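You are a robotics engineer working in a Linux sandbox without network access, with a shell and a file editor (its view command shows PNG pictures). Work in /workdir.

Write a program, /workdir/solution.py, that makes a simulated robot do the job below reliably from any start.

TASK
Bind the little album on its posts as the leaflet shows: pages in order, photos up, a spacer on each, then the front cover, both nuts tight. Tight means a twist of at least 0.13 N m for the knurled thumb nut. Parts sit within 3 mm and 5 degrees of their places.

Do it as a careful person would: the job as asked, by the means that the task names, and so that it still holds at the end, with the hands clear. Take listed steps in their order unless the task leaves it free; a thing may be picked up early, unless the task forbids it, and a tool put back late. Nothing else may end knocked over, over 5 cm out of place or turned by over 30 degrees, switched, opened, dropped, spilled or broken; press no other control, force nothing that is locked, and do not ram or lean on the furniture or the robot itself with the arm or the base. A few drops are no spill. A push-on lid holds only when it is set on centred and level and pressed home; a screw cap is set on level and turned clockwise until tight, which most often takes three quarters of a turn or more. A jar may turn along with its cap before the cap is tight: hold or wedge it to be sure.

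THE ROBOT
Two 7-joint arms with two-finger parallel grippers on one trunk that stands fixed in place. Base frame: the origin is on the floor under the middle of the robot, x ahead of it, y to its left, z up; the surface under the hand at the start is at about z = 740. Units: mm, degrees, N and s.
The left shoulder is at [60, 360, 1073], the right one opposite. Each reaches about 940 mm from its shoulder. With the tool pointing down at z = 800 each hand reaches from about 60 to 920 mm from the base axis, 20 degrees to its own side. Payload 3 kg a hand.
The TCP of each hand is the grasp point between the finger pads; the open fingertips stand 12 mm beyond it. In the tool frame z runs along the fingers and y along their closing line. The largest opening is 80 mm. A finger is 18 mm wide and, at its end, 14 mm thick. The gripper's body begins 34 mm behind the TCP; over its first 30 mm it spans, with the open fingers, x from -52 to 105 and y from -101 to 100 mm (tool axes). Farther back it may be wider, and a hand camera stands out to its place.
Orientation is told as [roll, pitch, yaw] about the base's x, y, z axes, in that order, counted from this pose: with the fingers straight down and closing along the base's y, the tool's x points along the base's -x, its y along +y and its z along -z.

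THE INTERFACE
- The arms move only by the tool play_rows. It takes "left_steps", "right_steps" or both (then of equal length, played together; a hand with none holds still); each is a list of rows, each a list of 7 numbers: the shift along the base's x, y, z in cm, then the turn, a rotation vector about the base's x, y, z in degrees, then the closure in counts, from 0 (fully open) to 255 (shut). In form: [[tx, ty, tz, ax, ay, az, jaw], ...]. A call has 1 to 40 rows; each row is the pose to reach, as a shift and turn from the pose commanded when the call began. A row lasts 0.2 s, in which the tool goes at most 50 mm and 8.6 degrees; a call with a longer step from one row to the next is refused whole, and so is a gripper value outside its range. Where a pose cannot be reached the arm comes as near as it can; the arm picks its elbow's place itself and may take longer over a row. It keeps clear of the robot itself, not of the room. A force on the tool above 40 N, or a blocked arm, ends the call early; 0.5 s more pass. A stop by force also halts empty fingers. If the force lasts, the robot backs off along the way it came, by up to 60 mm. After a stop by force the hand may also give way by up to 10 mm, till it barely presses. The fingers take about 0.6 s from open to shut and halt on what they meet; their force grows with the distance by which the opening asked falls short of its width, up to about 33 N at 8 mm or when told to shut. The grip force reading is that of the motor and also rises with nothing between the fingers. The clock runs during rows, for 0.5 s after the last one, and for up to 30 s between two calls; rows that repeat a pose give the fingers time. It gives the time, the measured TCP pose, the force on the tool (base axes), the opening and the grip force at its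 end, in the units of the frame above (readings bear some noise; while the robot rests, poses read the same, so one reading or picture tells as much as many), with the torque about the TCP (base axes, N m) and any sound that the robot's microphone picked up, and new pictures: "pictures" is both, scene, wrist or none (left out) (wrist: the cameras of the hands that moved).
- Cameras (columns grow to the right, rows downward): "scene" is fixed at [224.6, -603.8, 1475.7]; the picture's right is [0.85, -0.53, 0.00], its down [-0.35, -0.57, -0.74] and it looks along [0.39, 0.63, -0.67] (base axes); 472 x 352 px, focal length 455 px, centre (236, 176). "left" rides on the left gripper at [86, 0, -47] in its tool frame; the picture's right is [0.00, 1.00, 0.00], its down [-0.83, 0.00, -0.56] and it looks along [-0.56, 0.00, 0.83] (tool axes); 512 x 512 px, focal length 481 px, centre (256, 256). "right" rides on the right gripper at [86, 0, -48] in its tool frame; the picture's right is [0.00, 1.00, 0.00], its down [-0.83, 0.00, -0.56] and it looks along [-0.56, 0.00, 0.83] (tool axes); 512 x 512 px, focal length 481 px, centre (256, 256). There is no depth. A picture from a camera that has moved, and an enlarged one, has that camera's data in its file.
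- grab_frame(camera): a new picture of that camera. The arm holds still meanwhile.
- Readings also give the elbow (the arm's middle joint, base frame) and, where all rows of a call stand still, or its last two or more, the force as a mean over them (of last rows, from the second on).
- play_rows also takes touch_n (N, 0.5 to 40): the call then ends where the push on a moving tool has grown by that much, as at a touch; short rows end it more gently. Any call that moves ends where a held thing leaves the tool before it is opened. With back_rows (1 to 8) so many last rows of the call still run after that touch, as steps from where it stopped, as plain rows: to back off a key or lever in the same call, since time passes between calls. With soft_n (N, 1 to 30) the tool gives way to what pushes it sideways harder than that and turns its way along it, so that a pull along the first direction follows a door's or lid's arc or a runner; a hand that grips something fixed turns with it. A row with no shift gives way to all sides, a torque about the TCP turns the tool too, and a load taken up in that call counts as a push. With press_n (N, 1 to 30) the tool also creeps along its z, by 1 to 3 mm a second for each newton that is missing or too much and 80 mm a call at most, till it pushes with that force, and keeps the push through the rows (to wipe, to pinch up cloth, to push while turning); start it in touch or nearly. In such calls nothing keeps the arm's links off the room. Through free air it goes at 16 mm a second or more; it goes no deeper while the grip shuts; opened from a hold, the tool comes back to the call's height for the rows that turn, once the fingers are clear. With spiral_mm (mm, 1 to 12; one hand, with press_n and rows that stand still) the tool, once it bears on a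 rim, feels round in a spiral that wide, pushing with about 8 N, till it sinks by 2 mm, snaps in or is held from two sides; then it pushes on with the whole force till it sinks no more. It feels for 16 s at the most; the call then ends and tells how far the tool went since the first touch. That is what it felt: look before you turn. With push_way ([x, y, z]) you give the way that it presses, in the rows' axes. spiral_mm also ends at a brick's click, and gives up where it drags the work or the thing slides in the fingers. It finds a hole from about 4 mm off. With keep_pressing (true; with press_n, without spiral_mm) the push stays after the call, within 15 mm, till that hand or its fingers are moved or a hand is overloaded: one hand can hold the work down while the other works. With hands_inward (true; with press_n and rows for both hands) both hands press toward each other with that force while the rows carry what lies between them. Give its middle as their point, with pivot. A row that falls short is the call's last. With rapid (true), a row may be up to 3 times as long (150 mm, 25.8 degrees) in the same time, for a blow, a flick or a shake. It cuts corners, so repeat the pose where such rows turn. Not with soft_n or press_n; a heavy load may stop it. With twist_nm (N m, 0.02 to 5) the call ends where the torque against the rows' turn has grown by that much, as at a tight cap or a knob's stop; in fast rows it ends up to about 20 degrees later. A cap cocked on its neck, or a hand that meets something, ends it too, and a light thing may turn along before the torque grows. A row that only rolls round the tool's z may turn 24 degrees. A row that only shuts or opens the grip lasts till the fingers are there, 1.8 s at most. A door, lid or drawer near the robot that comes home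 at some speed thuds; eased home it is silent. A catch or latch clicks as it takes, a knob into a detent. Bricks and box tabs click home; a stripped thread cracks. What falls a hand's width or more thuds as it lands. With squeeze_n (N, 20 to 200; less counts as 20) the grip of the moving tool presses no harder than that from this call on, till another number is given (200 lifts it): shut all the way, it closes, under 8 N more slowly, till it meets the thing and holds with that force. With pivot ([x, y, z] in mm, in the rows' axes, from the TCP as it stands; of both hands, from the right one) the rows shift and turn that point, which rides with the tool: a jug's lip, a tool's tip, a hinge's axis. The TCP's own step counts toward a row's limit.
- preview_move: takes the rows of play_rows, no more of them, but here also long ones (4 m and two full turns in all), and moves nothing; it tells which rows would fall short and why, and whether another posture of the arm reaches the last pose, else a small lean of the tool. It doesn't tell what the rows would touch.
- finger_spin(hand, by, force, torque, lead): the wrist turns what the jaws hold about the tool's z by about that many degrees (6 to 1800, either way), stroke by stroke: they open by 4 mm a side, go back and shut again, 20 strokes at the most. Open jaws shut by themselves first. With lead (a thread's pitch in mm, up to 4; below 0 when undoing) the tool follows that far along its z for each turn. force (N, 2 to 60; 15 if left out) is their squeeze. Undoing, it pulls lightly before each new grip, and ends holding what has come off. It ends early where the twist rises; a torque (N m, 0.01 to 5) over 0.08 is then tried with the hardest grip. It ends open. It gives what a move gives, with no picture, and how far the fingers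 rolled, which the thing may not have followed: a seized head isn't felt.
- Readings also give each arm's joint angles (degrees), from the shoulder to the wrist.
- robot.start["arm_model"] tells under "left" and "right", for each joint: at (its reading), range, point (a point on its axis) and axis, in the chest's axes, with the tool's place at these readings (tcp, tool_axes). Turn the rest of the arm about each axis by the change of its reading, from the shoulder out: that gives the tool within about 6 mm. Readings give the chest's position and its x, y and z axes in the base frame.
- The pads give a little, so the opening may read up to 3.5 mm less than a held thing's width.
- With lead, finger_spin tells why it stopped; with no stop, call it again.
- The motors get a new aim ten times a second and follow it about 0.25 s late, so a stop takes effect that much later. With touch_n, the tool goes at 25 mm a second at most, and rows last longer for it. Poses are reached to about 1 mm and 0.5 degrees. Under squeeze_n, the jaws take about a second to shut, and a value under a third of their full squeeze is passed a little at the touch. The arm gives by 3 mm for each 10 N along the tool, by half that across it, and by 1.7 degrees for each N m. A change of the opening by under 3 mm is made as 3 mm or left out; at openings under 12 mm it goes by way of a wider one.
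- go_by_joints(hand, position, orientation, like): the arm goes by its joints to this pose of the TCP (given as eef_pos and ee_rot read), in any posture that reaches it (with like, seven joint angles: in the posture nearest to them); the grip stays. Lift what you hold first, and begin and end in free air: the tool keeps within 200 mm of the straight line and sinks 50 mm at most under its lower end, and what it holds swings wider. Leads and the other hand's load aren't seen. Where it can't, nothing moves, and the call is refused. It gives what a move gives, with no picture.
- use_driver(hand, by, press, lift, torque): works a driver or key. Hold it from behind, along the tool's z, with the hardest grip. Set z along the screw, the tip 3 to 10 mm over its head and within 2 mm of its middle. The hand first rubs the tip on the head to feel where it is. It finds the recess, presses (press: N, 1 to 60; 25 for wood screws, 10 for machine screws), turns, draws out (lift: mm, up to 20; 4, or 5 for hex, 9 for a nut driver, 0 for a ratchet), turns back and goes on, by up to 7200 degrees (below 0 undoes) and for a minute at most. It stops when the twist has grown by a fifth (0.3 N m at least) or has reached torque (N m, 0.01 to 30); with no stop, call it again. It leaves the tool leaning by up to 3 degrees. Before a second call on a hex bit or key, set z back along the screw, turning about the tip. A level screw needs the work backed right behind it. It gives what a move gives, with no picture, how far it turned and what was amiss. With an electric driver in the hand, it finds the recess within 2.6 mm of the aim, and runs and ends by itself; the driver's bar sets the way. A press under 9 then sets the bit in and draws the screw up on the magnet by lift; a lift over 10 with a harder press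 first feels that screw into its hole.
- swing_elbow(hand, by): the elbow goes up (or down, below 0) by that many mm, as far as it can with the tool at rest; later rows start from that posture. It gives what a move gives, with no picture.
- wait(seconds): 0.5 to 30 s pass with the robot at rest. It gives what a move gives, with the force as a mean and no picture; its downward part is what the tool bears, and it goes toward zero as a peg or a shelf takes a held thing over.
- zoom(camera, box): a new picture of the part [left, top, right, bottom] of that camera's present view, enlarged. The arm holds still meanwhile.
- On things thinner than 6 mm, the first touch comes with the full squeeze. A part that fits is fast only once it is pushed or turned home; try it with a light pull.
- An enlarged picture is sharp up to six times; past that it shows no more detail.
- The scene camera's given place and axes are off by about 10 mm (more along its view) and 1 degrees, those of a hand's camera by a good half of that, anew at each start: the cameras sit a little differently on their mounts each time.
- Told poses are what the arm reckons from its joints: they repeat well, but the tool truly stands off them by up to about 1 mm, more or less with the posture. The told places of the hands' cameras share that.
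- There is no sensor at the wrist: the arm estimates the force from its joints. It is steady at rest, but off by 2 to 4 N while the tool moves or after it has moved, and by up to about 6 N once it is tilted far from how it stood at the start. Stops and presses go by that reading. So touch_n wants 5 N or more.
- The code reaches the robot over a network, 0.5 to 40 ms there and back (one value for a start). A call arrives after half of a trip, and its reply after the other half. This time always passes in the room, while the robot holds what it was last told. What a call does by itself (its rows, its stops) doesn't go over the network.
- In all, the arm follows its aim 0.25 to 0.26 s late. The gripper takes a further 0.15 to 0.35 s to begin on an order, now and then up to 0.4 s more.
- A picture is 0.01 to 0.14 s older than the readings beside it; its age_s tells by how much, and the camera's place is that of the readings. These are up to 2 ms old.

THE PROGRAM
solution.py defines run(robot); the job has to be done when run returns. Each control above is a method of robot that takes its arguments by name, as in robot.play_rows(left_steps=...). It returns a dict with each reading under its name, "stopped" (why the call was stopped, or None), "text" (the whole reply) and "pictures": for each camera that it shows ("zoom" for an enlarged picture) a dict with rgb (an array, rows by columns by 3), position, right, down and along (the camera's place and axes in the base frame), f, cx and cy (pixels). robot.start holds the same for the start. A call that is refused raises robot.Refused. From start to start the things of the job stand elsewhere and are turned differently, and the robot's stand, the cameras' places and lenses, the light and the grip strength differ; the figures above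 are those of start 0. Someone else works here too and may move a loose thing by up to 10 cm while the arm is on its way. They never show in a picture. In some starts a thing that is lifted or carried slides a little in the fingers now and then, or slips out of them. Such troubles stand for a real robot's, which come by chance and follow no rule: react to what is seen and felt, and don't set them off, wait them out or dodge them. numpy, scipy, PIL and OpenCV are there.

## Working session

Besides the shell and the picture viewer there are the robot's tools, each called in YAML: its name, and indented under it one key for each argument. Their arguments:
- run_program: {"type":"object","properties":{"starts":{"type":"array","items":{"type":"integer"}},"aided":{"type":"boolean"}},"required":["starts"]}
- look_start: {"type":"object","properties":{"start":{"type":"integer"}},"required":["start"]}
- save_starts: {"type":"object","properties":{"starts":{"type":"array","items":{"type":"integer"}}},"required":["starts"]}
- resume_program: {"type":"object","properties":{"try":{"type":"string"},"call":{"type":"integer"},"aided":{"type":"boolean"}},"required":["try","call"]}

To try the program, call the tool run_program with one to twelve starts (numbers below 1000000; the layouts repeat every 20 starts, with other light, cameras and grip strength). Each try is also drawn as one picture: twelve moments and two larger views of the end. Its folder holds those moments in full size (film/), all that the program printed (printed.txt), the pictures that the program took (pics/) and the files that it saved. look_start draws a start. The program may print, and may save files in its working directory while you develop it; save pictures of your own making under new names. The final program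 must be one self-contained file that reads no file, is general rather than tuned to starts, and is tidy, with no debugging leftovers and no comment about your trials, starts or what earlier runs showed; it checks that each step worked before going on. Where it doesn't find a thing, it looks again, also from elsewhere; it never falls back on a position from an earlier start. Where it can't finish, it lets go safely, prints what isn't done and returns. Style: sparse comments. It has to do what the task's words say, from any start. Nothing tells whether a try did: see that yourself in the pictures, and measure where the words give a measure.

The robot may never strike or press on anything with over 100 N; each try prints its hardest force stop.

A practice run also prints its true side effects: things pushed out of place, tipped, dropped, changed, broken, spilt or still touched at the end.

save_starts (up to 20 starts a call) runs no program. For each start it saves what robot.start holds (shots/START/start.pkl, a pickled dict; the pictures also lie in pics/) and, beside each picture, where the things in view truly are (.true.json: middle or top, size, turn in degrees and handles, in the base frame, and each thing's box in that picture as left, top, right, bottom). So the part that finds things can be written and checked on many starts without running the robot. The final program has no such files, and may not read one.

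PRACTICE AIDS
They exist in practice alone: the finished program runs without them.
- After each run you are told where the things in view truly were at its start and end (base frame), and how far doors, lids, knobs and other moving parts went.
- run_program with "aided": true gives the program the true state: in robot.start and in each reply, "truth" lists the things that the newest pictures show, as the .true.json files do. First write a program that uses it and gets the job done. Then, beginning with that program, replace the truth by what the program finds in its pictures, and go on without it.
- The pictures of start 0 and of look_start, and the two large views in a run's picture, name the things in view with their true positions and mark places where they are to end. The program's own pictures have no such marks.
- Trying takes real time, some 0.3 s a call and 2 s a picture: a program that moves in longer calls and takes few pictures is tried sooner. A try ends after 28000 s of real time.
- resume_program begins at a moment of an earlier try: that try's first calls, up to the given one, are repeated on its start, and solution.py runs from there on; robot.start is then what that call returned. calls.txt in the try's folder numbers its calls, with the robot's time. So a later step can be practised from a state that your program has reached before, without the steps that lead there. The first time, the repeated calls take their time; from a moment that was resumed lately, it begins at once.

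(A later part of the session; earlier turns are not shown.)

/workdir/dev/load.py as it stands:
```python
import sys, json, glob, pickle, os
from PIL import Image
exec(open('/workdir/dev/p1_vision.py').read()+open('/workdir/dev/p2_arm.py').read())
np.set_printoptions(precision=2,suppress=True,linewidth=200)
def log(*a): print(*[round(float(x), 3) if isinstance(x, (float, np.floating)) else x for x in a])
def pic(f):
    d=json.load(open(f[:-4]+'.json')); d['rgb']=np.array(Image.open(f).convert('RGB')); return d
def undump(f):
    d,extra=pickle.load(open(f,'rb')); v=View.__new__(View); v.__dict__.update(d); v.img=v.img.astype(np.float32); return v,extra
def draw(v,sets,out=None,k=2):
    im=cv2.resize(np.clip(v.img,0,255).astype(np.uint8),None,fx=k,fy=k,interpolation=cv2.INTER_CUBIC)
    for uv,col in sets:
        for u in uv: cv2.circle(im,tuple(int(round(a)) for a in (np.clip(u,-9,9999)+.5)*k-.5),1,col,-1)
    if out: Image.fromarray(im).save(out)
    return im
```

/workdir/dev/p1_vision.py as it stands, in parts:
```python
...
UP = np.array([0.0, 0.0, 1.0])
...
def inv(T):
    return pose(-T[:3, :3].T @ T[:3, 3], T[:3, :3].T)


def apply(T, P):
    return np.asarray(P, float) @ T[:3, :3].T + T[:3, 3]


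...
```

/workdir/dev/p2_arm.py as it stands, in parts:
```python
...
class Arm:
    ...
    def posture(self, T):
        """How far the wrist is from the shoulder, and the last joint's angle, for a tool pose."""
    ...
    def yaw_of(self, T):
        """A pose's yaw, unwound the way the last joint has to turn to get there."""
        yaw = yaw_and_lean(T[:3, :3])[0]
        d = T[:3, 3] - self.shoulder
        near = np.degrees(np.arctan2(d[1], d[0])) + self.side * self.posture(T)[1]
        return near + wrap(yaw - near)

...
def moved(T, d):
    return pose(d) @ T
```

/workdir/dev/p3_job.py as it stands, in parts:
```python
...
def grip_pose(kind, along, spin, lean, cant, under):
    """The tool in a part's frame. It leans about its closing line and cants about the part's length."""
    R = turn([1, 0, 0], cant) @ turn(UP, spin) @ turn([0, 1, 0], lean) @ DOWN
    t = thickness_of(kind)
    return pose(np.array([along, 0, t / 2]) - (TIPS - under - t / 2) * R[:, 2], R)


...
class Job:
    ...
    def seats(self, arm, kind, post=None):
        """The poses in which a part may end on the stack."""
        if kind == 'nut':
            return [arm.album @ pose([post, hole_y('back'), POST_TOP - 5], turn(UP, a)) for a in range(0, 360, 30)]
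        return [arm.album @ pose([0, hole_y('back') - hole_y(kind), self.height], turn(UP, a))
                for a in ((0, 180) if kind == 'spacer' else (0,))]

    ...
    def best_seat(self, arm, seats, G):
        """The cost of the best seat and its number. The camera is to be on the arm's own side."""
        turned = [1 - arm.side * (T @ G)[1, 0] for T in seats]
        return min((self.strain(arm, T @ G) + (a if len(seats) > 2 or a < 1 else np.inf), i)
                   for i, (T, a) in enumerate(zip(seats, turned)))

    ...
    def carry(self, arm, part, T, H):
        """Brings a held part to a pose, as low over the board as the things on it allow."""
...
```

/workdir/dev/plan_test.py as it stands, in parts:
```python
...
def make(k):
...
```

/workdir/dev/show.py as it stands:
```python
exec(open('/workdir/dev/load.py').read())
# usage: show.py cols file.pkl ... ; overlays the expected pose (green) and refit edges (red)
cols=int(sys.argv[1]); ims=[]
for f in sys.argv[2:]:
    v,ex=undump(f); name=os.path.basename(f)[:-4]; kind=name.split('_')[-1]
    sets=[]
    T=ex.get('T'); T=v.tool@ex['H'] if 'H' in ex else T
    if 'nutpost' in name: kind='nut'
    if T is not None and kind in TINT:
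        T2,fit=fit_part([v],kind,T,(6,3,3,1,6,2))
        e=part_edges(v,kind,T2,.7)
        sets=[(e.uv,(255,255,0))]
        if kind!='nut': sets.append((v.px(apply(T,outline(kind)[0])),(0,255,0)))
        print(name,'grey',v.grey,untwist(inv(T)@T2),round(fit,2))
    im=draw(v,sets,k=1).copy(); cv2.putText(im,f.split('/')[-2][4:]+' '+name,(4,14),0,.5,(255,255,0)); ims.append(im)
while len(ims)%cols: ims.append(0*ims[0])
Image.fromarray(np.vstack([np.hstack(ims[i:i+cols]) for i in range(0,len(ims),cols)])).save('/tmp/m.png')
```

run_program:
  starts: [21,26,27,24]
  aided: true

```text
start 21: the program ran to its end; ended at 81 s after 32 calls; force stops 0; side effects: none; picture: runs/013_start21/film.png
truly, at the start (base frame, mm): red album page middle [745.0, -380.0, 767.0], turned -90.0 degrees; spacer strip middle [805.0, 155.0, 766.0], turned 0.0 degrees; yellow album page middle [635.0, 40.0, 767.0], turned -90.0 degrees; spacer strip middle [805.0, 210.0, 766.0], turned 0.0 degrees; green album page middle [855.0, 40.0, 767.0], turned -90.0 degrees; spacer strip middle [805.0, -495.0, 766.0], turned 0.0 degrees; teal album page middle [635.0, -380.0, 767.0], turned -90.0 degrees; spacer strip middle [805.0, -550.0, 766.0], turned 0.0 degrees; pink album page middle [745.0, 40.0, 767.0], turned -90.0 degrees; spacer strip middle [615.0, -170.0, 766.0], turned -90.0 degrees; front cover middle [855.0, -380.0, 766.0], turned -90.0 degrees; knurled thumb nut middle [665.0, -123.0, 759.0], turned 16.0 degrees; knurled thumb nut middle [680.0, -205.0, 759.0], turned -90.0 degrees; grey project board middle [745.0, -170.0, 755.0], turned -90.0 degrees; back cover middle [785.0, -170.0, 792.0], turned -90.0 degrees
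truly, at the end (base frame, mm): red album page middle [745.0, -380.0, 767.0], turned -90.0 degrees; spacer strip middle [805.0, 155.0, 766.0], turned 0.0 degrees; yellow album page middle [635.0, 40.0, 767.0], turned -90.0 degrees; spacer strip middle [805.0, 210.0, 766.0], turned 0.0 degrees; green album page middle [855.0, 40.0, 767.0], turned -90.0 degrees; spacer strip middle [805.0, -495.0, 766.0], turned 0.0 degrees; teal album page middle [635.0, -380.0, 767.0], turned -90.0 degrees; spacer strip middle [805.0, -550.0, 766.0], turned 0.0 degrees; pink album page middle [745.0, 40.0, 767.0], turned -90.0 degrees; spacer strip middle [615.0, -170.0, 766.0], turned -90.0 degrees; front cover middle [855.0, -380.0, 766.0], turned -90.0 degrees; knurled thumb nut middle [680.0, -205.0, 759.0], turned -90.0 degrees
Not done: the left arm stopped: out of reach

start 26: the program ran to its end; ended at 328 s after 198 calls; force stops 0; side effects: pa spacer4 is still touched; picture: runs/013_start26/film.png
truly, at the start (base frame, mm): red album page middle [745.0, -230.0, 767.0], turned -90.0 degrees; spacer strip middle [805.0, 305.0, 766.0], turned 0.0 degrees; yellow album page middle [635.0, 190.0, 767.0], turned -90.0 degrees; spacer strip middle [805.0, 360.0, 766.0], turned 0.0 degrees; green album page middle [855.0, 190.0, 767.0], turned -90.0 degrees; spacer strip middle [805.0, -345.0, 766.0], turned 0.0 degrees; teal album page middle [635.0, -230.0, 767.0], turned -90.0 degrees; spacer strip middle [805.0, -400.0, 766.0], turned 0.0 degrees; pink album page middle [745.0, 190.0, 767.0], turned -90.0 degrees; spacer strip middle [615.0, -20.0, 766.0], turned -90.0 degrees; front cover middle [855.0, -230.0, 766.0], turned -90.0 degrees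; knurled thumb nut middle [680.0, 15.0, 759.0], turned -90.0 degrees; knurled thumb nut middle [680.0, -55.0, 759.0], turned -90.0 degrees; back cover middle [785.0, -20.0, 792.0], turned -90.0 degrees; grey project board middle [745.0, -20.0, 755.0], turned -90.0 degrees
truly, at the end (base frame, mm): red album page middle [785.0, -21.0, 773.0], turned -90.0 degrees; spacer strip middle [805.0, 305.0, 766.0], turned 0.0 degrees; yellow album page middle [785.0, -21.0, 780.0], turned -90.0 degrees; spacer strip middle [805.0, 360.0, 766.0], turned 0.0 degrees; green album page middle [785.0, -20.0, 787.0], turned -90.0 degrees; teal album page middle [635.0, -230.0, 767.0], turned -90.0 degrees; spacer strip middle [805.0, -20.0, 782.0], turned 90.0 degrees; pink album page middle [745.0, 190.0, 767.0], turned -90.0 degrees; spacer strip middle [447.0, -471.0, 1054.0], turned 179.0 degrees; front cover middle [855.0, -230.0, 766.0], turned -90.0 degrees; knurled thumb nut middle [680.0, -55.0, 759.0], turned -90.0 degrees
Not done: the right arm stopped: out of reach

start 27: the program ran to its end; ended at 225 s after 135 calls; force stops 0; side effects: pa spacer3 is still touched; picture: runs/013_start27/film.png
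truly, at the start (base frame, mm): red album page middle [745.0, -280.0, 767.0], turned -90.0 degrees; spacer strip middle [805.0, 255.0, 766.0], turned 0.0 degrees; yellow album page middle [635.0, 140.0, 767.0], turned -90.0 degrees; spacer strip middle [805.0, 310.0, 766.0], turned 0.0 degrees; green album page middle [855.0, 140.0, 767.0], turned -90.0 degrees; spacer strip middle [805.0, -395.0, 766.0], turned 0.0 degrees; teal album page middle [635.0, -280.0, 767.0], turned -90.0 degrees; spacer strip middle [805.0, -450.0, 766.0], turned 0.0 degrees; pink album page middle [745.0, 140.0, 767.0], turned -90.0 degrees; spacer strip middle [615.0, -70.0, 766.0], turned -90.0 degrees; front cover middle [855.0, -280.0, 766.0], turned -90.0 degrees; knurled thumb nut middle [680.0, -35.0, 759.0], turned -90.0 degrees; knurled thumb nut middle [679.0, -95.0, 759.0], turned -105.0 degrees; grey project board middle [745.0, -70.0, 755.0], turned -90.0 degrees; back cover middle [785.0, -70.0, 792.0], turned -90.0 degrees
truly, at the end (base frame, mm): red album page middle [785.0, -70.0, 773.0], turned -90.0 degrees; spacer strip middle [805.0, 255.0, 766.0], turned 0.0 degrees; yellow album page middle [784.0, -70.0, 780.0], turned -90.0 degrees; spacer strip middle [805.0, 310.0, 766.0], turned 0.0 degrees; green album page middle [855.0, 140.0, 767.0], turned -90.0 degrees; teal album page middle [635.0, -280.0, 767.0], turned -90.0 degrees; spacer strip middle [471.0, -471.0, 1051.0], turned 0.0 degrees; pink album page middle [745.0, 140.0, 767.0], turned -90.0 degrees; spacer strip middle [615.0, -70.0, 766.0], turned -90.0 degrees; front cover middle [855.0, -280.0, 766.0], turned -90.0 degrees; knurled thumb nut middle [680.0, -35.0, 759.0], turned -90.0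 degrees; knurled thumb nut middle [679.0, -95.0, 759.0], turned -105.0 degrees
Not done: the spacer is not seen well in the fingers

start 24: the program ran to its end; ended at 112 s after 53 calls; force stops 0; side effects: none; picture: runs/013_start24/film.png
truly, at the start (base frame, mm): red album page middle [695.0, -380.0, 767.0], turned -90.0 degrees; spacer strip middle [755.0, 155.0, 766.0], turned 0.0 degrees; yellow album page middle [585.0, 40.0, 767.0], turned -90.0 degrees; spacer strip middle [755.0, 210.0, 766.0], turned 0.0 degrees; green album page middle [805.0, 40.0, 767.0], turned -90.0 degrees; spacer strip middle [755.0, -495.0, 766.0], turned 0.0 degrees; teal album page middle [585.0, -380.0, 767.0], turned -90.0 degrees; spacer strip middle [755.0, -550.0, 766.0], turned 0.0 degrees; pink album page middle [695.0, 40.0, 767.0], turned -90.0 degrees; spacer strip middle [565.0, -170.0, 766.0], turned -90.0 degrees; front cover middle [805.0, -380.0, 766.0], turned -90.0 degrees; knurled thumb nut middle [630.0, -135.0, 759.0], turned -90.0 degrees; knurled thumb nut middle [630.0, -205.0, 759.0], turned -90.0 degrees; red twine middle [812.0, 312.0, 745.0]; back cover middle [735.0, -170.0, 792.0], turned -90.0 degrees; grey project board middle [695.0, -170.0, 755.0], turned -90.0 degrees
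truly, at the end (base frame, mm): red album page middle [695.0, -380.0, 767.0], turned -90.0 degrees; spacer strip middle [755.0, 155.0, 766.0], turned 0.0 degrees; yellow album page middle [585.0, 40.0, 767.0], turned -90.0 degrees; spacer strip middle [755.0, 210.0, 766.0], turned 0.0 degrees; green album page middle [805.0, 40.0, 767.0], turned -90.0 degrees; spacer strip middle [755.0, -495.0, 766.0], turned 0.0 degrees; teal album page middle [585.0, -380.0, 767.0], turned -90.0 degrees; spacer strip middle [755.0, -550.0, 766.0], turned 0.0 degrees; pink album page middle [695.0, 40.0, 767.0], turned -90.0 degrees; spacer strip middle [565.0, -170.0, 766.0], turned -90.0 degrees; front cover middle [805.0, -380.0, 766.0], turned -90.0 degrees; knurled thumb nut middle [630.0, -135.0, 759.0], turned -90.0 degrees; knurled thumb nut middle [630.0, -205.0, 759.0], turned -90.0 degrees
Not done: the red page is not where it was
```

```bash
cd /workdir; for k in 21 24; do echo == $k; grep -v truth runs/013_start$k/log.txt | cut -c1-520 | tail -12; done; for k in 26 27; do echo == $k; grep -v truth runs/013_start$k/log.txt | cut -c1-420 | tail -22;  grep felt runs/013_start$k/log.txt; done
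```

```text
== 21
[1][2][3]parts [('back', 790, -169), ('teal', 641, -381), ('yellow', 639, 39), ('spacer', 798, 215), ('cover', 862, -379), ('spacer', 809, -493), ('spacer', 809, -547), ('spacer', 620, -171), ('red', 751, -380), ('spacer', 799, 161), ('pink', 749, 40), ('green', 858, 41), ('nut', 684, -204), ('nut', 668, -123)]
[4]  leaflet red 0.02 0.01 -0.4
  leaflet yellow 0.01 0.01 -0.42
  leaflet green 0.02 0.0 -0.61
  leaflet teal 0.03 0.0 -0.64
  leaflet pink 0.03 0.01 -0.68
calib left [-3.62 -0.17 -7.59 -0.23 -0.06 -0.31] [0.52 0.65 0.33] 0.21 9 753.28
[5]  loc yellow [634.11  40.33 764.02] -89.82 0.66 1.0
  felt [0.61 0.61] 753.89
[6]FAIL the left arm stopped: out of reach
  at [ 799.69 -168.42  868.18] 80.0 73.8 t: 73.8 left_eef_pos: [800.1, -168.5, 868.3] left_ee_rot: [21.3, -32.2, -71.3] left_ft_force: [3.2, -1.5, -1.4] left_torque: [0.18, 0.26, -0.12] left_width: 80.0 left_grip_force: 0.0 left_joint angles: [31.2, 83.3, 14.9, 27.1, -19.4, 32.7, -24.4] left_elbow: [325.9, 174.9, 1031.0] left hand out of reach, approached as far as the arm can: row 11 (row 11: the arm is stretched; short by 5.0 mm and 7.
== 24
  leaflet pink 0.02 0.01 -0.63
calib left [ 2.44  2.11  5.2  -0.18 -0.14  0.2 ] [0.44 0.59 0.3 ] 0.15 10 752.93
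[5]  loc yellow [584.57  39.81 762.8 ] -90.1 0.2 1.0
  felt [0.9 0.9] 753.83
[6][7][8]album left [ 734.64 -169.63  765.75] -90.1 0.82
calib right [  8.32  -3.79 -12.64   0.16   0.44  -0.08] [0.52 0.82 0.37] 0.18 8 754.09
[9]  loc teal [ 584.84 -406.17  764.05] -90.23 0.63 0.27
[10][11][12]album right [ 734.95 -171.2   765.97] -90.22 0.67
red right  9.03 [ 0.   0.  12.6] [ 0.  0. -1.] t 100.9
[13]  loc red [ 695.94 -379.01  757.92] -90.43 2.85 0.51
FAIL the red page is not where it was
  at [ 703.77 -399.97  867.91] 69.9 107.0 t: 107.0 left_eef_pos: [429.7, 471.2, 1060.2] left_ee_rot: [-0.2, 0.0, -0.1] left_ft_force: [0.4, 2.2, 0.3] left_torque: [-0.2, 0.05, -0.08] left_width: 79.9 left_grip_force: 0.1 left_joint angles: [-5.3, -28.3, -10.8, 148.2, -5.7, 59.9, -12.1] left_elbow: [-19.9, 368.1, 1390.0] right_eef_pos: [703.8, -399.3, 867.9] right_ee_rot: [-0.9, -0.6, 89.9] right_ft_force: [0.7, 2.0, 1.0] right_torque: [-0
== 26
[41]  held [ 0.02  0.06 -0.17 -0.1   0.15 -0.01] 0.58 17.2
  enter None 0.29 14.4 [ 1.7  0.5 -1.6]
  down None 14.7 [ 2.2 -1.5 -1.2]
[42]  seat [ 0.16  0.    1.42  0.15 -0.27 -0.44] 0.85
green left  10.18 [-45.    -0.37   9.99] [ 0.    0.04 -1.  ] t 78.3
[43]  loc green [855.44 189.83 763.75] -90.03 0.05 0.87
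green left  7.02 [-15.    -0.57   7.98] [ 0.    0.09 -1.  ] t 274.6
[44]  loc green [855.26 189.95 764.  ] -90.01 0.15 0.87
[45]  loc green [855.06 189.77 763.95] -90.05 0.14 0.93
[46]  held [-0.25 -0.66  0.1  -0.9  -0.03  0.17] 0.9 56.4
[47]  held [ 0.    0.02 -0.16 -0.19  0.12 -0.01] 0.93 56.4
  home 1 0.29
[48]  held [ 0.   -0.04  0.09 -0.01 -0.08 -0.04] 0.86 56.4
  enter None 0.16 10.57 [-0.7 -1.5 -0.8]
  down None 10.69 [-1.1 -1.3 -1.6]
[49]  seat [0.68 0.5  0.17 0.22 0.08 0.04] 0.83
spacer right  4.7 [-17.42   0.17   5.97] [ 0.1  -0.04 -0.99] t 270.9
[50]  loc spacer [615.   -19.93 764.7 ] 89.51 0.14 0.99
[51]  loc spacer [615.16 -19.82 764.11] 89.44 0.27 0.97
[52]  held [ 0.13  1.72  0.3   0.1   0.53 -0.39] 0.9 17.2
FAIL the right arm stopped: out of reach
  at [773.3   -8.36 841.66] 17.2 321.9 t: 321.9 left_eef_pos: [430.0, 469.8, 1060.4] left_ee_rot: [-0.1, 0.1, 0.0] left_ft_force: [-1.0, -0.6, -0.1] left_torque: [0.08, -0.19, -0.08] left_width: 68.6 left_grip_force: 0.0 left_joint angles: [-2.5, -28.6, -13.3, 148.2, -7.2, 60.1, -10.6] left_elbow: [-21.9, 375.9, 1389.1] right_eef_pos: [772.7, -8.3, 841.7] right_ee_rot: [-3.4, -2.8, -62.6] right_ft_force: [0.3, 0.3, -
  felt [0.63 0.43] 753.81
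  felt [ 0.01 -0.19] 753.73
== 27
  home 4 0.28
[23]  held [ 0.01 -0.02 -0.02 -0.03  0.05  0.08] 0.85 16.8
  enter None 0.09 12.84 [-1.  -0.9  1.3]
  down None 12.57 [ 1.1 -0.2  0.2]
[24]  seat [-0.34  0.11  0.75  0.02 -0.15  0.54] 0.79
yellow right  1.57 [0. 0. 4.] [ 0.  0. -1.] t 167.2
[25]  loc yellow [633.98 140.01 764.38] -89.46 0.19 1.0
[26]  loc yellow [633.87 140.25 764.54] -89.44 0.13 0.97
[27]  held [ 0.08 -0.39  0.43 -0.37  0.45  0.01] 0.99 57.0
[28]  held [ 0.02 -0.03  0.05 -0.28 -0.04  0.04] 0.89 57.0
  home 4 1.11
[29]  held [-0.05  0.06 -0.02  0.06  0.28  0.01] 0.85 57.0
  enter None 0.25 10.29 [-1.  -0.7 -0.6]
  down None 10.82 [ 0.5 -1.2  0.1]
[30]  seat [ 0.02 -0.22  0.92  0.27  0.   -0.26] 0.91
spacer right  1.47 [-17.   0.   4.] [ 0.  0. -1.] t 199.4
[31]  loc spacer [ 804.56 -448.97  763.52] 0.56 0.27 0.96
[32]  loc spacer [ 804.18 -448.81  764.18] 0.64 0.43 0.98
[33]  held [ 0.09  0.05 -0.26 -0.1   0.28  0.2 ] 0.98 16.8
[34]  held [ -6.65   4.18 -13.54  -0.19  -8.3   -0.18] 0.25 17.2
FAIL the spacer is not seen well in the fingers
  at [804.81 -86.79 835.91] 17.2 219.3 t: 219.3 left_eef_pos: [430.7, 469.8, 1059.6] left_ee_rot: [-0.1, -0.1, 0.2] left_ft_force: [-1.3, 1.5, -0.6] left_mean force: [-1.28, 1.39, -0.56] left_torque: [0.02, -0.2, -0.08] left_width: 80.1 left_grip_force: 0.1 left_joint angles: [-1.7, -28.6, -14.0, 148.3, -7.6, 59.7, -10.1] left_elbow: [-22.0, 378.0, 1389.0] right_eef_pos: [805.3, -87.0, 835.9] right_ee_rot: [-0.2, -0.
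  felt [0.42 0.42] 753.86
```

```bash
cd /workdir && head -1 runs/013_start24/log.txt; grep truth runs/013_start27/log.txt; python3 dev/show.py 3 runs/013_start24/v002_over.pkl runs/013_start24/v009_loc_teal.pkl runs/013_start24/v013_loc_red.pkl runs/013_start27/v033_held_spacer.pkl runs/013_start27/v034_held_spacer.pkl runs/013_start21/v007_fail.pkl
```

```text
[1][2][3]parts [('yellow', 581, 37), ('back', 744, -184), ('spacer', 751, 209), ('cover', 816, -395), ('spacer', 752, 153), ('spacer', 572, -182), ('teal', 595, -393), ('spacer', 760, -507), ('red', 704, -394), ('pink', 691, 37), ('spacer', 760, -561), ('green', 802, 38), ('nut', 635, -146)]
[35]   truth red album page [785.0, -70.0, 773.0] -90.0 0
   truth spacer strip [805.0, 255.0, 766.0] 0.0 0
   truth yellow album page [784.0, -70.0, 780.0] -90.0 0
   truth spacer strip [805.0, 310.0, 766.0] 0.0 0
   truth green album page [855.0, 140.0, 767.0] -90.0 0
   truth spacer strip [804.0, -70.0, 775.0] 90.0 0
   truth teal album page [635.0, -280.0, 767.0] -90.0 0
   truth spacer strip [805.0, -47.0, 947.0] 91.0 7
   truth pink album page [745.0, 140.0, 767.0] -90.0 0
   truth spacer strip [615.0, -70.0, 766.0] -90.0 0
   truth front cover [855.0, -280.0, 766.0] -90.0 0
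   truth knurled thumb nut [680.0, -35.0, 759.0] -90.0 0
   truth knurled thumb nut [679.0, -95.0, 759.0] -105.0 0
   truth back cover [785.0, -70.0, 792.0] -90.0 0
   truth grey project board [745.0, -70.0, 755.0] -90.0 0
   truth album leaflet [1038.0, -94.0, 873.0] -93.0 0
v009_loc_teal grey [0.01 0.08] [0. 0. 0. 0. 0. 0.] 0.0
v013_loc_red grey [0.01 0.08] [-0.09 -9.26  7.66 -0.15 -0.51 -0.11] 0.25
v033_held_spacer grey [0.01 0.05] [ 0.09  0.34 -0.33 -0.1   0.35  0.49] 0.98
v034_held_spacer grey [0.02 0.04] [ 6.67  0.94 -0.04  0.33 -5.12 -2.83] 0.14
```

View /tmp/m.png

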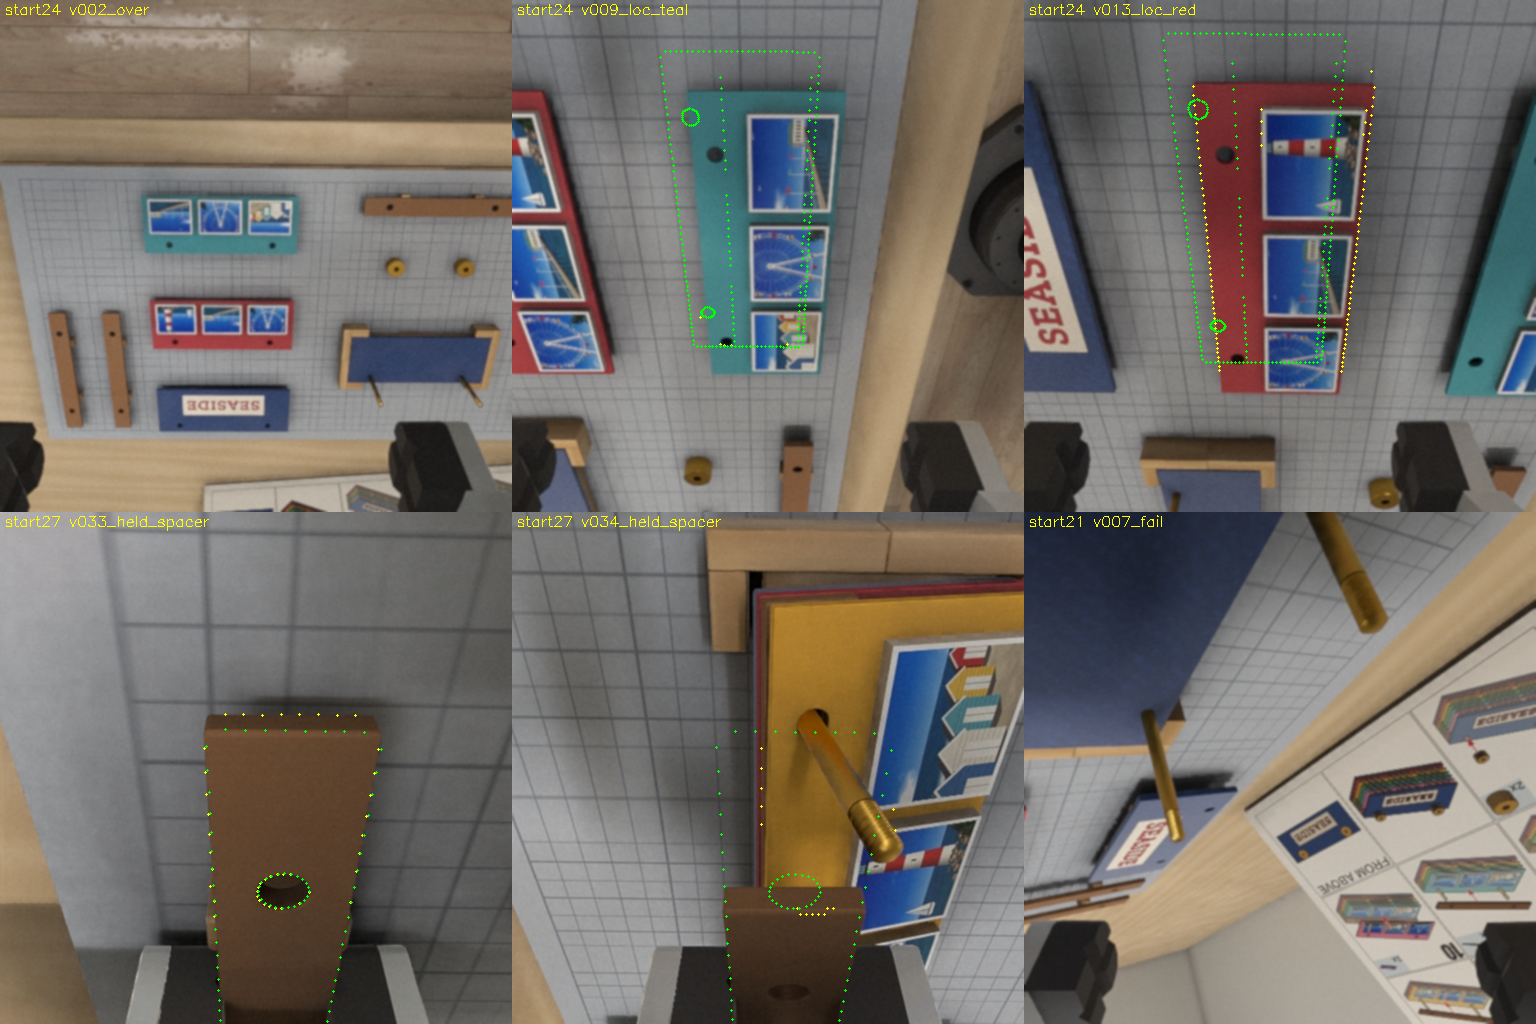

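```bash
cd /workdir && tail -16 runs/013_start27/calls.txt | cut -c1-200; ls runs/013_start27/pics | tail -6; cat > solution.py <<'E'
import numpy as np
def run(robot):
    r=robot.start
    print(r['t'],r['right_eef_pos'],r['right_ee_rot'],r['right_width'])
    def show(r):
        p=np.array(r['right_eef_pos'])
        t=min([t for t in r['truth'] if 'spacer' in t['name']],key=lambda t:np.linalg.norm(np.array(t['centre'])-p))
        print(r['t'],r['right_eef_pos'],r['right_ee_rot'][2],(np.array(t['centre'])-p).round(1),t['yaw'],t['tilt'],r['right_width'],r['stopped'])
    show(robot.grab_frame(camera='right'))
    show(robot.play_rows(right_steps=[[0,0,.3*i,0,0,0,255] for i in range(1,5)],pictures='wrist'))
    for k in range(12):
        show(robot.play_rows(right_steps=[[0,1.0*i,.2*i,0,0,2.5*i,255] for i in range(1,4)],pictures='wrist'))
E
```

```text
120 199.4 s play_rows
121 199.5 s grab_frame
122 206.2 s play_rows
123 206.2 s grab_frame
124 207.4 s play_rows
125 207.4 s grab_frame
126 209.4 s play_rows
127 211.3 s play_rows
128 211.3 s grab_frame
129 212.3 s play_rows
130 219.3 s play_rows
131 219.3 s grab_frame
132 219.6 s grab_frame
133 221.4 s play_rows
134 221.4 s grab_frame
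135 225.3 s play_rows
155_right.json
155_right.png
156_right.json
156_right.png
159_right.json
159_right.png
```

resume_program:
  try: "013_start27"
  call: 128
  aided: true

```text
start 27: the program crashed; ended at 211 s after 1 calls; force stops 0; side effects: pa spacer3 is still touched; picture: runs/014_start27/film.png
truly, at the start (base frame, mm): red album page middle [745.0, -280.0, 767.0], turned -90.0 degrees; spacer strip middle [805.0, 255.0, 766.0], turned 0.0 degrees; yellow album page middle [635.0, 140.0, 767.0], turned -90.0 degrees; spacer strip middle [805.0, 310.0, 766.0], turned 0.0 degrees; green album page middle [855.0, 140.0, 767.0], turned -90.0 degrees; spacer strip middle [805.0, -395.0, 766.0], turned 0.0 degrees; teal album page middle [635.0, -280.0, 767.0], turned -90.0 degrees; spacer strip middle [805.0, -450.0, 766.0], turned 0.0 degrees; pink album page middle [745.0, 140.0, 767.0], turned -90.0 degrees; spacer strip middle [615.0, -70.0, 766.0], turned -90.0 degrees; front cover middle [855.0, -280.0, 766.0], turned -90.0 degrees; knurled thumb nut middle [680.0, -35.0, 759.0], turned -90.0 degrees; knurled thumb nut middle [679.0, -95.0, 759.0], turned -105.0 degrees; grey project board middle [745.0, -70.0, 755.0], turned -90.0 degrees; back cover middle [785.0, -70.0, 792.0], turned -90.0 degrees
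truly, at the end (base frame, mm): red album page middle [785.0, -70.0, 773.0], turned -90.0 degrees; spacer strip middle [805.0, 255.0, 766.0], turned 0.0 degrees; yellow album page middle [785.0, -70.0, 780.0], turned -90.0 degrees; spacer strip middle [805.0, 310.0, 766.0], turned 0.0 degrees; green album page middle [855.0, 140.0, 767.0], turned -90.0 degrees; teal album page middle [635.0, -280.0, 767.0], turned -90.0 degrees; spacer strip middle [805.0, -450.0, 766.0], turned 1.0 degrees; pink album page middle [745.0, 140.0, 767.0], turned -90.0 degrees; spacer strip middle [615.0, -70.0, 766.0], turned -90.0 degrees; front cover middle [855.0, -280.0, 766.0], turned -90.0 degrees; knurled thumb nut middle [680.0, -35.0, 759.0], turned -90.0 degrees; knurled thumb nut middle [679.0, -95.0, 759.0], turned -105.0 degrees; back cover middle [785.0, -70.0, 792.0], turned -90.0 degrees; grey project board middle [745.0, -70.0, 755.0], turned -90.0 degrees; yellow t-shirt middle [790.0, -836.0, 768.0], its own corners (two of the hem, then the upper outer ends) [[727.0, -818.0, 742.0], [756.0, -905.0, 742.0], [786.0, -932.0, 741.0], [746.0, -754.0, 741.0]], the middle of its top edge [890.0, -857.0, 742.0], 20% lying open; album leaflet middle [1038.0, -94.0, 873.0], turned -93.0 degrees
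211.3 [788.1, -449.2, 768.3] [-0.1, -0.2, 1.1] 16.8
Traceback (most recent call last):
  File "solution.py", line 9, in run
    show(robot.grab_frame(camera='right'))
    ~~~~^^^^^^^^^^^^^^^^^^^^^^^^^^^^^^^^^^
  File "solution.py", line 6, in show
    p=np.array(r['right_eef_pos'])
               ~^^^^^^^^^^^^^^^^^
KeyError: 'right_eef_pos'
```

```bash
cd /workdir && sed -i "/show(robot.grab_frame/d" solution.py
```

```text
(no output)
```

resume_program:
  try: "013_start27"
  call: 128
  aided: true

```text
start 27: the program ran to its end; ended at 226 s after 13 calls; force stops 0; side effects: pa spacer3 is still touched; picture: runs/015_start27/film.png
truly, at the start (base frame, mm): red album page middle [745.0, -280.0, 767.0], turned -90.0 degrees; spacer strip middle [805.0, 255.0, 766.0], turned 0.0 degrees; yellow album page middle [635.0, 140.0, 767.0], turned -90.0 degrees; spacer strip middle [805.0, 310.0, 766.0], turned 0.0 degrees; green album page middle [855.0, 140.0, 767.0], turned -90.0 degrees; spacer strip middle [805.0, -395.0, 766.0], turned 0.0 degrees; teal album page middle [635.0, -280.0, 767.0], turned -90.0 degrees; spacer strip middle [805.0, -450.0, 766.0], turned 0.0 degrees; pink album page middle [745.0, 140.0, 767.0], turned -90.0 degrees; spacer strip middle [615.0, -70.0, 766.0], turned -90.0 degrees; front cover middle [855.0, -280.0, 766.0], turned -90.0 degrees; knurled thumb nut middle [680.0, -35.0, 759.0], turned -90.0 degrees; knurled thumb nut middle [679.0, -95.0, 759.0], turned -105.0 degrees; grey project board middle [745.0, -70.0, 755.0], turned -90.0 degrees; back cover middle [785.0, -70.0, 792.0], turned -90.0 degrees
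truly, at the end (base frame, mm): red album page middle [785.0, -70.0, 773.0], turned -90.0 degrees; spacer strip middle [805.0, 255.0, 766.0], turned 0.0 degrees; yellow album page middle [785.0, -70.0, 780.0], turned -90.0 degrees; spacer strip middle [805.0, 310.0, 766.0], turned 0.0 degrees; green album page middle [855.0, 140.0, 767.0], turned -90.0 degrees; spacer strip middle [805.0, -70.0, 775.0], turned 90.0 degrees; teal album page middle [635.0, -280.0, 767.0], turned -90.0 degrees; spacer strip middle [788.0, -73.0, 850.0], turned 90.0 degrees; pink album page middle [745.0, 140.0, 767.0], turned -90.0 degrees; spacer strip middle [615.0, -70.0, 766.0], turned -90.0 degrees; knurled thumb nut middle [680.0, -35.0, 759.0], turned -90.0 degrees; knurled thumb nut middle [679.0, -95.0, 759.0], turned -105.0 degrees; back cover middle [785.0, -70.0, 792.0], turned -90.0 degrees; grey project board middle [745.0, -70.0, 755.0], turned -90.0 degrees; album leaflet middle [1038.0, -94.0, 873.0], turned -93.0 degrees
211.3 [788.0, -449.4, 768.3] [-0.1, -0.2, 1.1] 16.8
212.7 [787.9, -449.6, 780.0] 1.1 [17.1 -0.4 -2. ] 1.0 0 16.8 None
213.8 [788.5, -419.7, 786.4] 8.4 [16.5  1.7 -2.4] 8.0 1 16.8 None
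215.0 [788.5, -389.7, 792.7] 15.6 [16.5  3.7 -2.7] 15.0 0 16.8 None
216.1 [787.4, -359.8, 798.6] 23.3 [15.6  5.8 -2.6] 23.0 0 16.8 None
217.3 [787.8, -329.4, 803.8] 30.8 [14.2  8.4 -2.8] 30.0 0 16.8 None
218.4 [788.5, -299.8, 809.8] 38.4 [13.5  9.8 -2.8] 38.0 0 16.8 None
219.5 [788.7, -270.0, 816.7] 45.6 [12.3 12.  -2.7] 45.0 0 16.8 None
220.7 [787.7, -239.4, 822.1] 53.2 [10.3 13.4 -2.1] 53.0 0 16.8 None
221.8 [787.7, -209.9, 828.1] 60.6 [ 8.3 13.9 -2.1] 60.0 0 16.8 None
223.0 [787.7, -180.2, 834.6] 68.4 [ 6.3 15.2 -2.6] 68.0 0 16.8 None
224.1 [788.0, -149.6, 840.3] 75.8 [ 4.  16.6 -2.3] 76.0 0 16.8 None
225.2 [788.3, -120.4, 846.3] 83.0 [ 2.7 16.4 -2.3] 83.0 0 16.8 None
226.4 [788.0, -89.8, 852.3] 90.6 [ 0.  16.8 -2.3] 90.0 1 16.8 None
```

```bash
cd /workdir && cat > /tmp/a.py <<'E'
exec(open('/workdir/dev/plan_test.py').read().split("if __name__")[0])
job,b=make(7); arm=job.arms[0]
for k in ('red','yellow'): job.parts.remove([p for p in job.parts if p.kind==k][0])
job.parts.remove([p for p in job.parts if abs(p.T[1,3]+395)<1][0])
part=[p for p in job.parts if abs(p.T[1,3]+450)<1][0]
job.height=13.5
G=grip_pose('spacer',-17,0,0,0,8); H=inv(G)
arm.aim=moved(part.T@G,12*UP); A=arm.aim
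out=[]
arm.play=lambda path:out.extend(path)
seat=job.seats(arm,'spacer')[job.best_seat(arm,job.seats(arm,'spacer'),G)[1]]
job.carry(arm,part,moved(seat,(52-13.5+14)*UP),H)
rows=[]
for X in out:
    print(X[:3,3],round(arm.yaw_of(X)),apply(X@H,[[74,0,0],[-74,0,0]]).ravel().round(),round(arm.posture(X)[0]))
    rows.append([*(X[:3,3]-A[:3,3]).round(2).tolist(),round(float(arm.yaw_of(X)),2)])
open('/workdir/solution.py','w').write('''import numpy as np
P=np.array(%r)
def run(robot):
    def show(r):
        p=np.array(r['right_eef_pos'])
        t=min([t for t in r['truth'] if 'spacer' in t['name']],key=lambda t:np.linalg.norm(np.array(t['centre'])-p))
        print(r['t'],r['right_eef_pos'],r['right_ee_rot'],(np.array(t['centre'])-p).round(1),t['yaw'],t['tilt'],r['right_width'],r['stopped'])
    robot.play_rows(right_steps=[[0,0,z,0,0,0,255] for z in (.6,1.2)])
    at=np.zeros(4)
    for i in range(0,len(P),7):
        show(robot.play_rows(right_steps=[[*((p-at)[:3]/10).tolist(),0,0,float((p-at)[3]),255] for p in P[i:i+7]],pictures='wrist')); at=P[i:i+7][-1]
'''%rows)
E
python3 /tmp/a.py
```

```text
[ 788. -450.  780.] 0 [ 879. -450.  776.  731. -450.  776.] 651
[ 788.25 -444.62  780.83] 1 [ 879. -443.  777.  731. -446.  777.] 651
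[ 788.88 -431.18  782.9 ] 5 [ 880. -424.  779.  732. -436.  779.] 650
[ 789.51 -417.73  784.98] 8 [ 880. -405.  781.  733. -426.  781.] 649
[ 790.14 -404.29  787.05] 11 [ 879. -386.  783.  734. -415.  783.] 648
[ 790.77 -390.84  789.13] 15 [ 879. -368.  785.  736. -405.  785.] 648
[ 791.4 -377.4  791.2] 18 [ 878. -349.  787.  737. -395.  787.] 648
[ 792.03 -363.96  793.27] 21 [ 877. -331.  789.  739. -385.  789.] 648
[ 792.66 -350.51  795.35] 25 [ 875. -313.  791.  741. -374.  791.] 649
[ 793.29 -337.07  797.42] 28 [ 874. -294.  793.  743. -364.  793.] 649
[ 793.92 -323.62  799.5 ] 31 [ 872. -276.  795.  745. -353.  795.] 650
[ 794.55 -310.18  801.57] 35 [ 869. -258.  798.  748. -343.  798.] 651
[ 795.18 -296.73  803.64] 38 [ 867. -241.  800.  750. -332.  800.] 653
[ 795.81 -283.29  805.72] 41 [ 864. -223.  802.  753. -321.  802.] 655
[ 796.44 -269.84  807.79] 45 [ 861. -206.  804.  756. -310.  804.] 657
[ 797.07 -256.4   809.87] 48 [ 858. -189.  806.  759. -299.  806.] 659
[ 797.7  -242.96  811.94] 51 [ 855. -172.  808.  762. -287.  808.] 661
[ 798.33 -229.51  814.01] 55 [ 851. -155.  810.  765. -276.  810.] 664
[ 798.96 -216.07  816.09] 58 [ 847. -139.  812.  769. -264.  812.] 667
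[ 799.59 -202.62  819.93] 61 [ 843. -123.  816.  772. -253.  816.] 670
[ 800.21 -189.18  834.  ] 65 [ 839. -107.  830.  776. -241.  830.] 672
[ 800.84 -175.73  834.  ] 68 [ 835.  -91.  830.  779. -229.  830.] 676
[ 801.47 -162.29  834.  ] 71 [ 831.  -76.  830.  783. -216.  830.] 680
[ 802.1  -148.84  834.  ] 75 [ 826.  -61.  830.  787. -204.  830.] 684
[ 802.73 -135.4   834.  ] 78 [ 822.  -46.  830.  791. -191.  830.] 689
[ 803.36 -121.96  834.  ] 81 [ 817.  -32.  830.  795. -178.  830.] 693
[ 803.99 -108.51  834.  ] 85 [ 812.  -18.  830.  799. -165.  830.] 698
[804.62 -95.07 834.76] 88 [ 808.   -4.  831.  803. -152.  831.] 703
[804.94 -88.34 835.79] 90 [ 805.    3.  832.  805. -145.  832.] 706
[805. -87. 836.] 90 [ 805.    4.  832.  805. -144.  832.] 706
[805. -87. 836.] 90 [ 805.    4.  832.  805. -144.  832.] 706
[805. -87. 836.] 90 [ 805.    4.  832.  805. -144.  832.] 706
```

resume_program:
  try: "013_start27"
  call: 128
  aided: true

```text
start 27: the program ran to its end; ended at 221 s after 6 calls; force stops 0; side effects: pa spacer3 is still touched; picture: runs/016_start27/film.png
truly, at the start (base frame, mm): red album page middle [745.0, -280.0, 767.0], turned -90.0 degrees; spacer strip middle [805.0, 255.0, 766.0], turned 0.0 degrees; yellow album page middle [635.0, 140.0, 767.0], turned -90.0 degrees; spacer strip middle [805.0, 310.0, 766.0], turned 0.0 degrees; green album page middle [855.0, 140.0, 767.0], turned -90.0 degrees; spacer strip middle [805.0, -395.0, 766.0], turned 0.0 degrees; teal album page middle [635.0, -280.0, 767.0], turned -90.0 degrees; spacer strip middle [805.0, -450.0, 766.0], turned 0.0 degrees; pink album page middle [745.0, 140.0, 767.0], turned -90.0 degrees; spacer strip middle [615.0, -70.0, 766.0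], turned -90.0 degrees; front cover middle [855.0, -280.0, 766.0], turned -90.0 degrees; knurled thumb nut middle [680.0, -35.0, 759.0], turned -90.0 degrees; knurled thumb nut middle [679.0, -95.0, 759.0], turned -105.0 degrees; grey project board middle [745.0, -70.0, 755.0], turned -90.0 degrees; back cover middle [785.0, -70.0, 792.0], turned -90.0 degrees
truly, at the end (base frame, mm): red album page middle [785.0, -70.0, 773.0], turned -90.0 degrees; spacer strip middle [805.0, 255.0, 766.0], turned 0.0 degrees; yellow album page middle [785.0, -70.0, 780.0], turned -90.0 degrees; spacer strip middle [805.0, 310.0, 766.0], turned 0.0 degrees; green album page middle [855.0, 140.0, 767.0], turned -90.0 degrees; spacer strip middle [805.0, -70.0, 775.0], turned 90.0 degrees; teal album page middle [635.0, -280.0, 767.0], turned -90.0 degrees; spacer strip middle [805.0, -70.0, 834.0], turned 90.0 degrees; pink album page middle [745.0, 140.0, 767.0], turned -90.0 degrees; spacer strip middle [615.0, -70.0, 766.0], turned -90.0 degrees; knurled thumb nut middle [680.0, -35.0, 759.0], turned -90.0 degrees; knurled thumb nut middle [679.0, -95.0, 759.0], turned -105.0 degrees; back cover middle [785.0, -70.0, 792.0], turned -90.0 degrees; grey project board middle [745.0, -70.0, 755.0], turned -90.0 degrees; album leaflet middle [1038.0, -94.0, 873.0], turned -93.0 degrees
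214.2 [791.5, -376.6, 791.9] [0.1, 0.2, 18.6] [16.5  4.6 -2.9] 18.0 1 16.8 None
216.2 [795.4, -282.8, 805.6] [-0.1, 0.3, 42.0] [12.6 10.8 -2.6] 42.0 1 16.8 None
218.1 [799.8, -189.1, 834.5] [-0.1, 0.3, 65.2] [ 7.2 15.1 -2.5] 65.0 1 16.8 None
220.0 [804.8, -94.2, 835.3] [0.0, 0.2, 88.9] [ 0.2 16.2 -2.3] 89.0 1 16.8 None
221.4 [805.4, -86.8, 836.1] [-0.1, 0.1, 90.7] [-0.4 16.8 -2.1] 90.0 0 16.8 None
```

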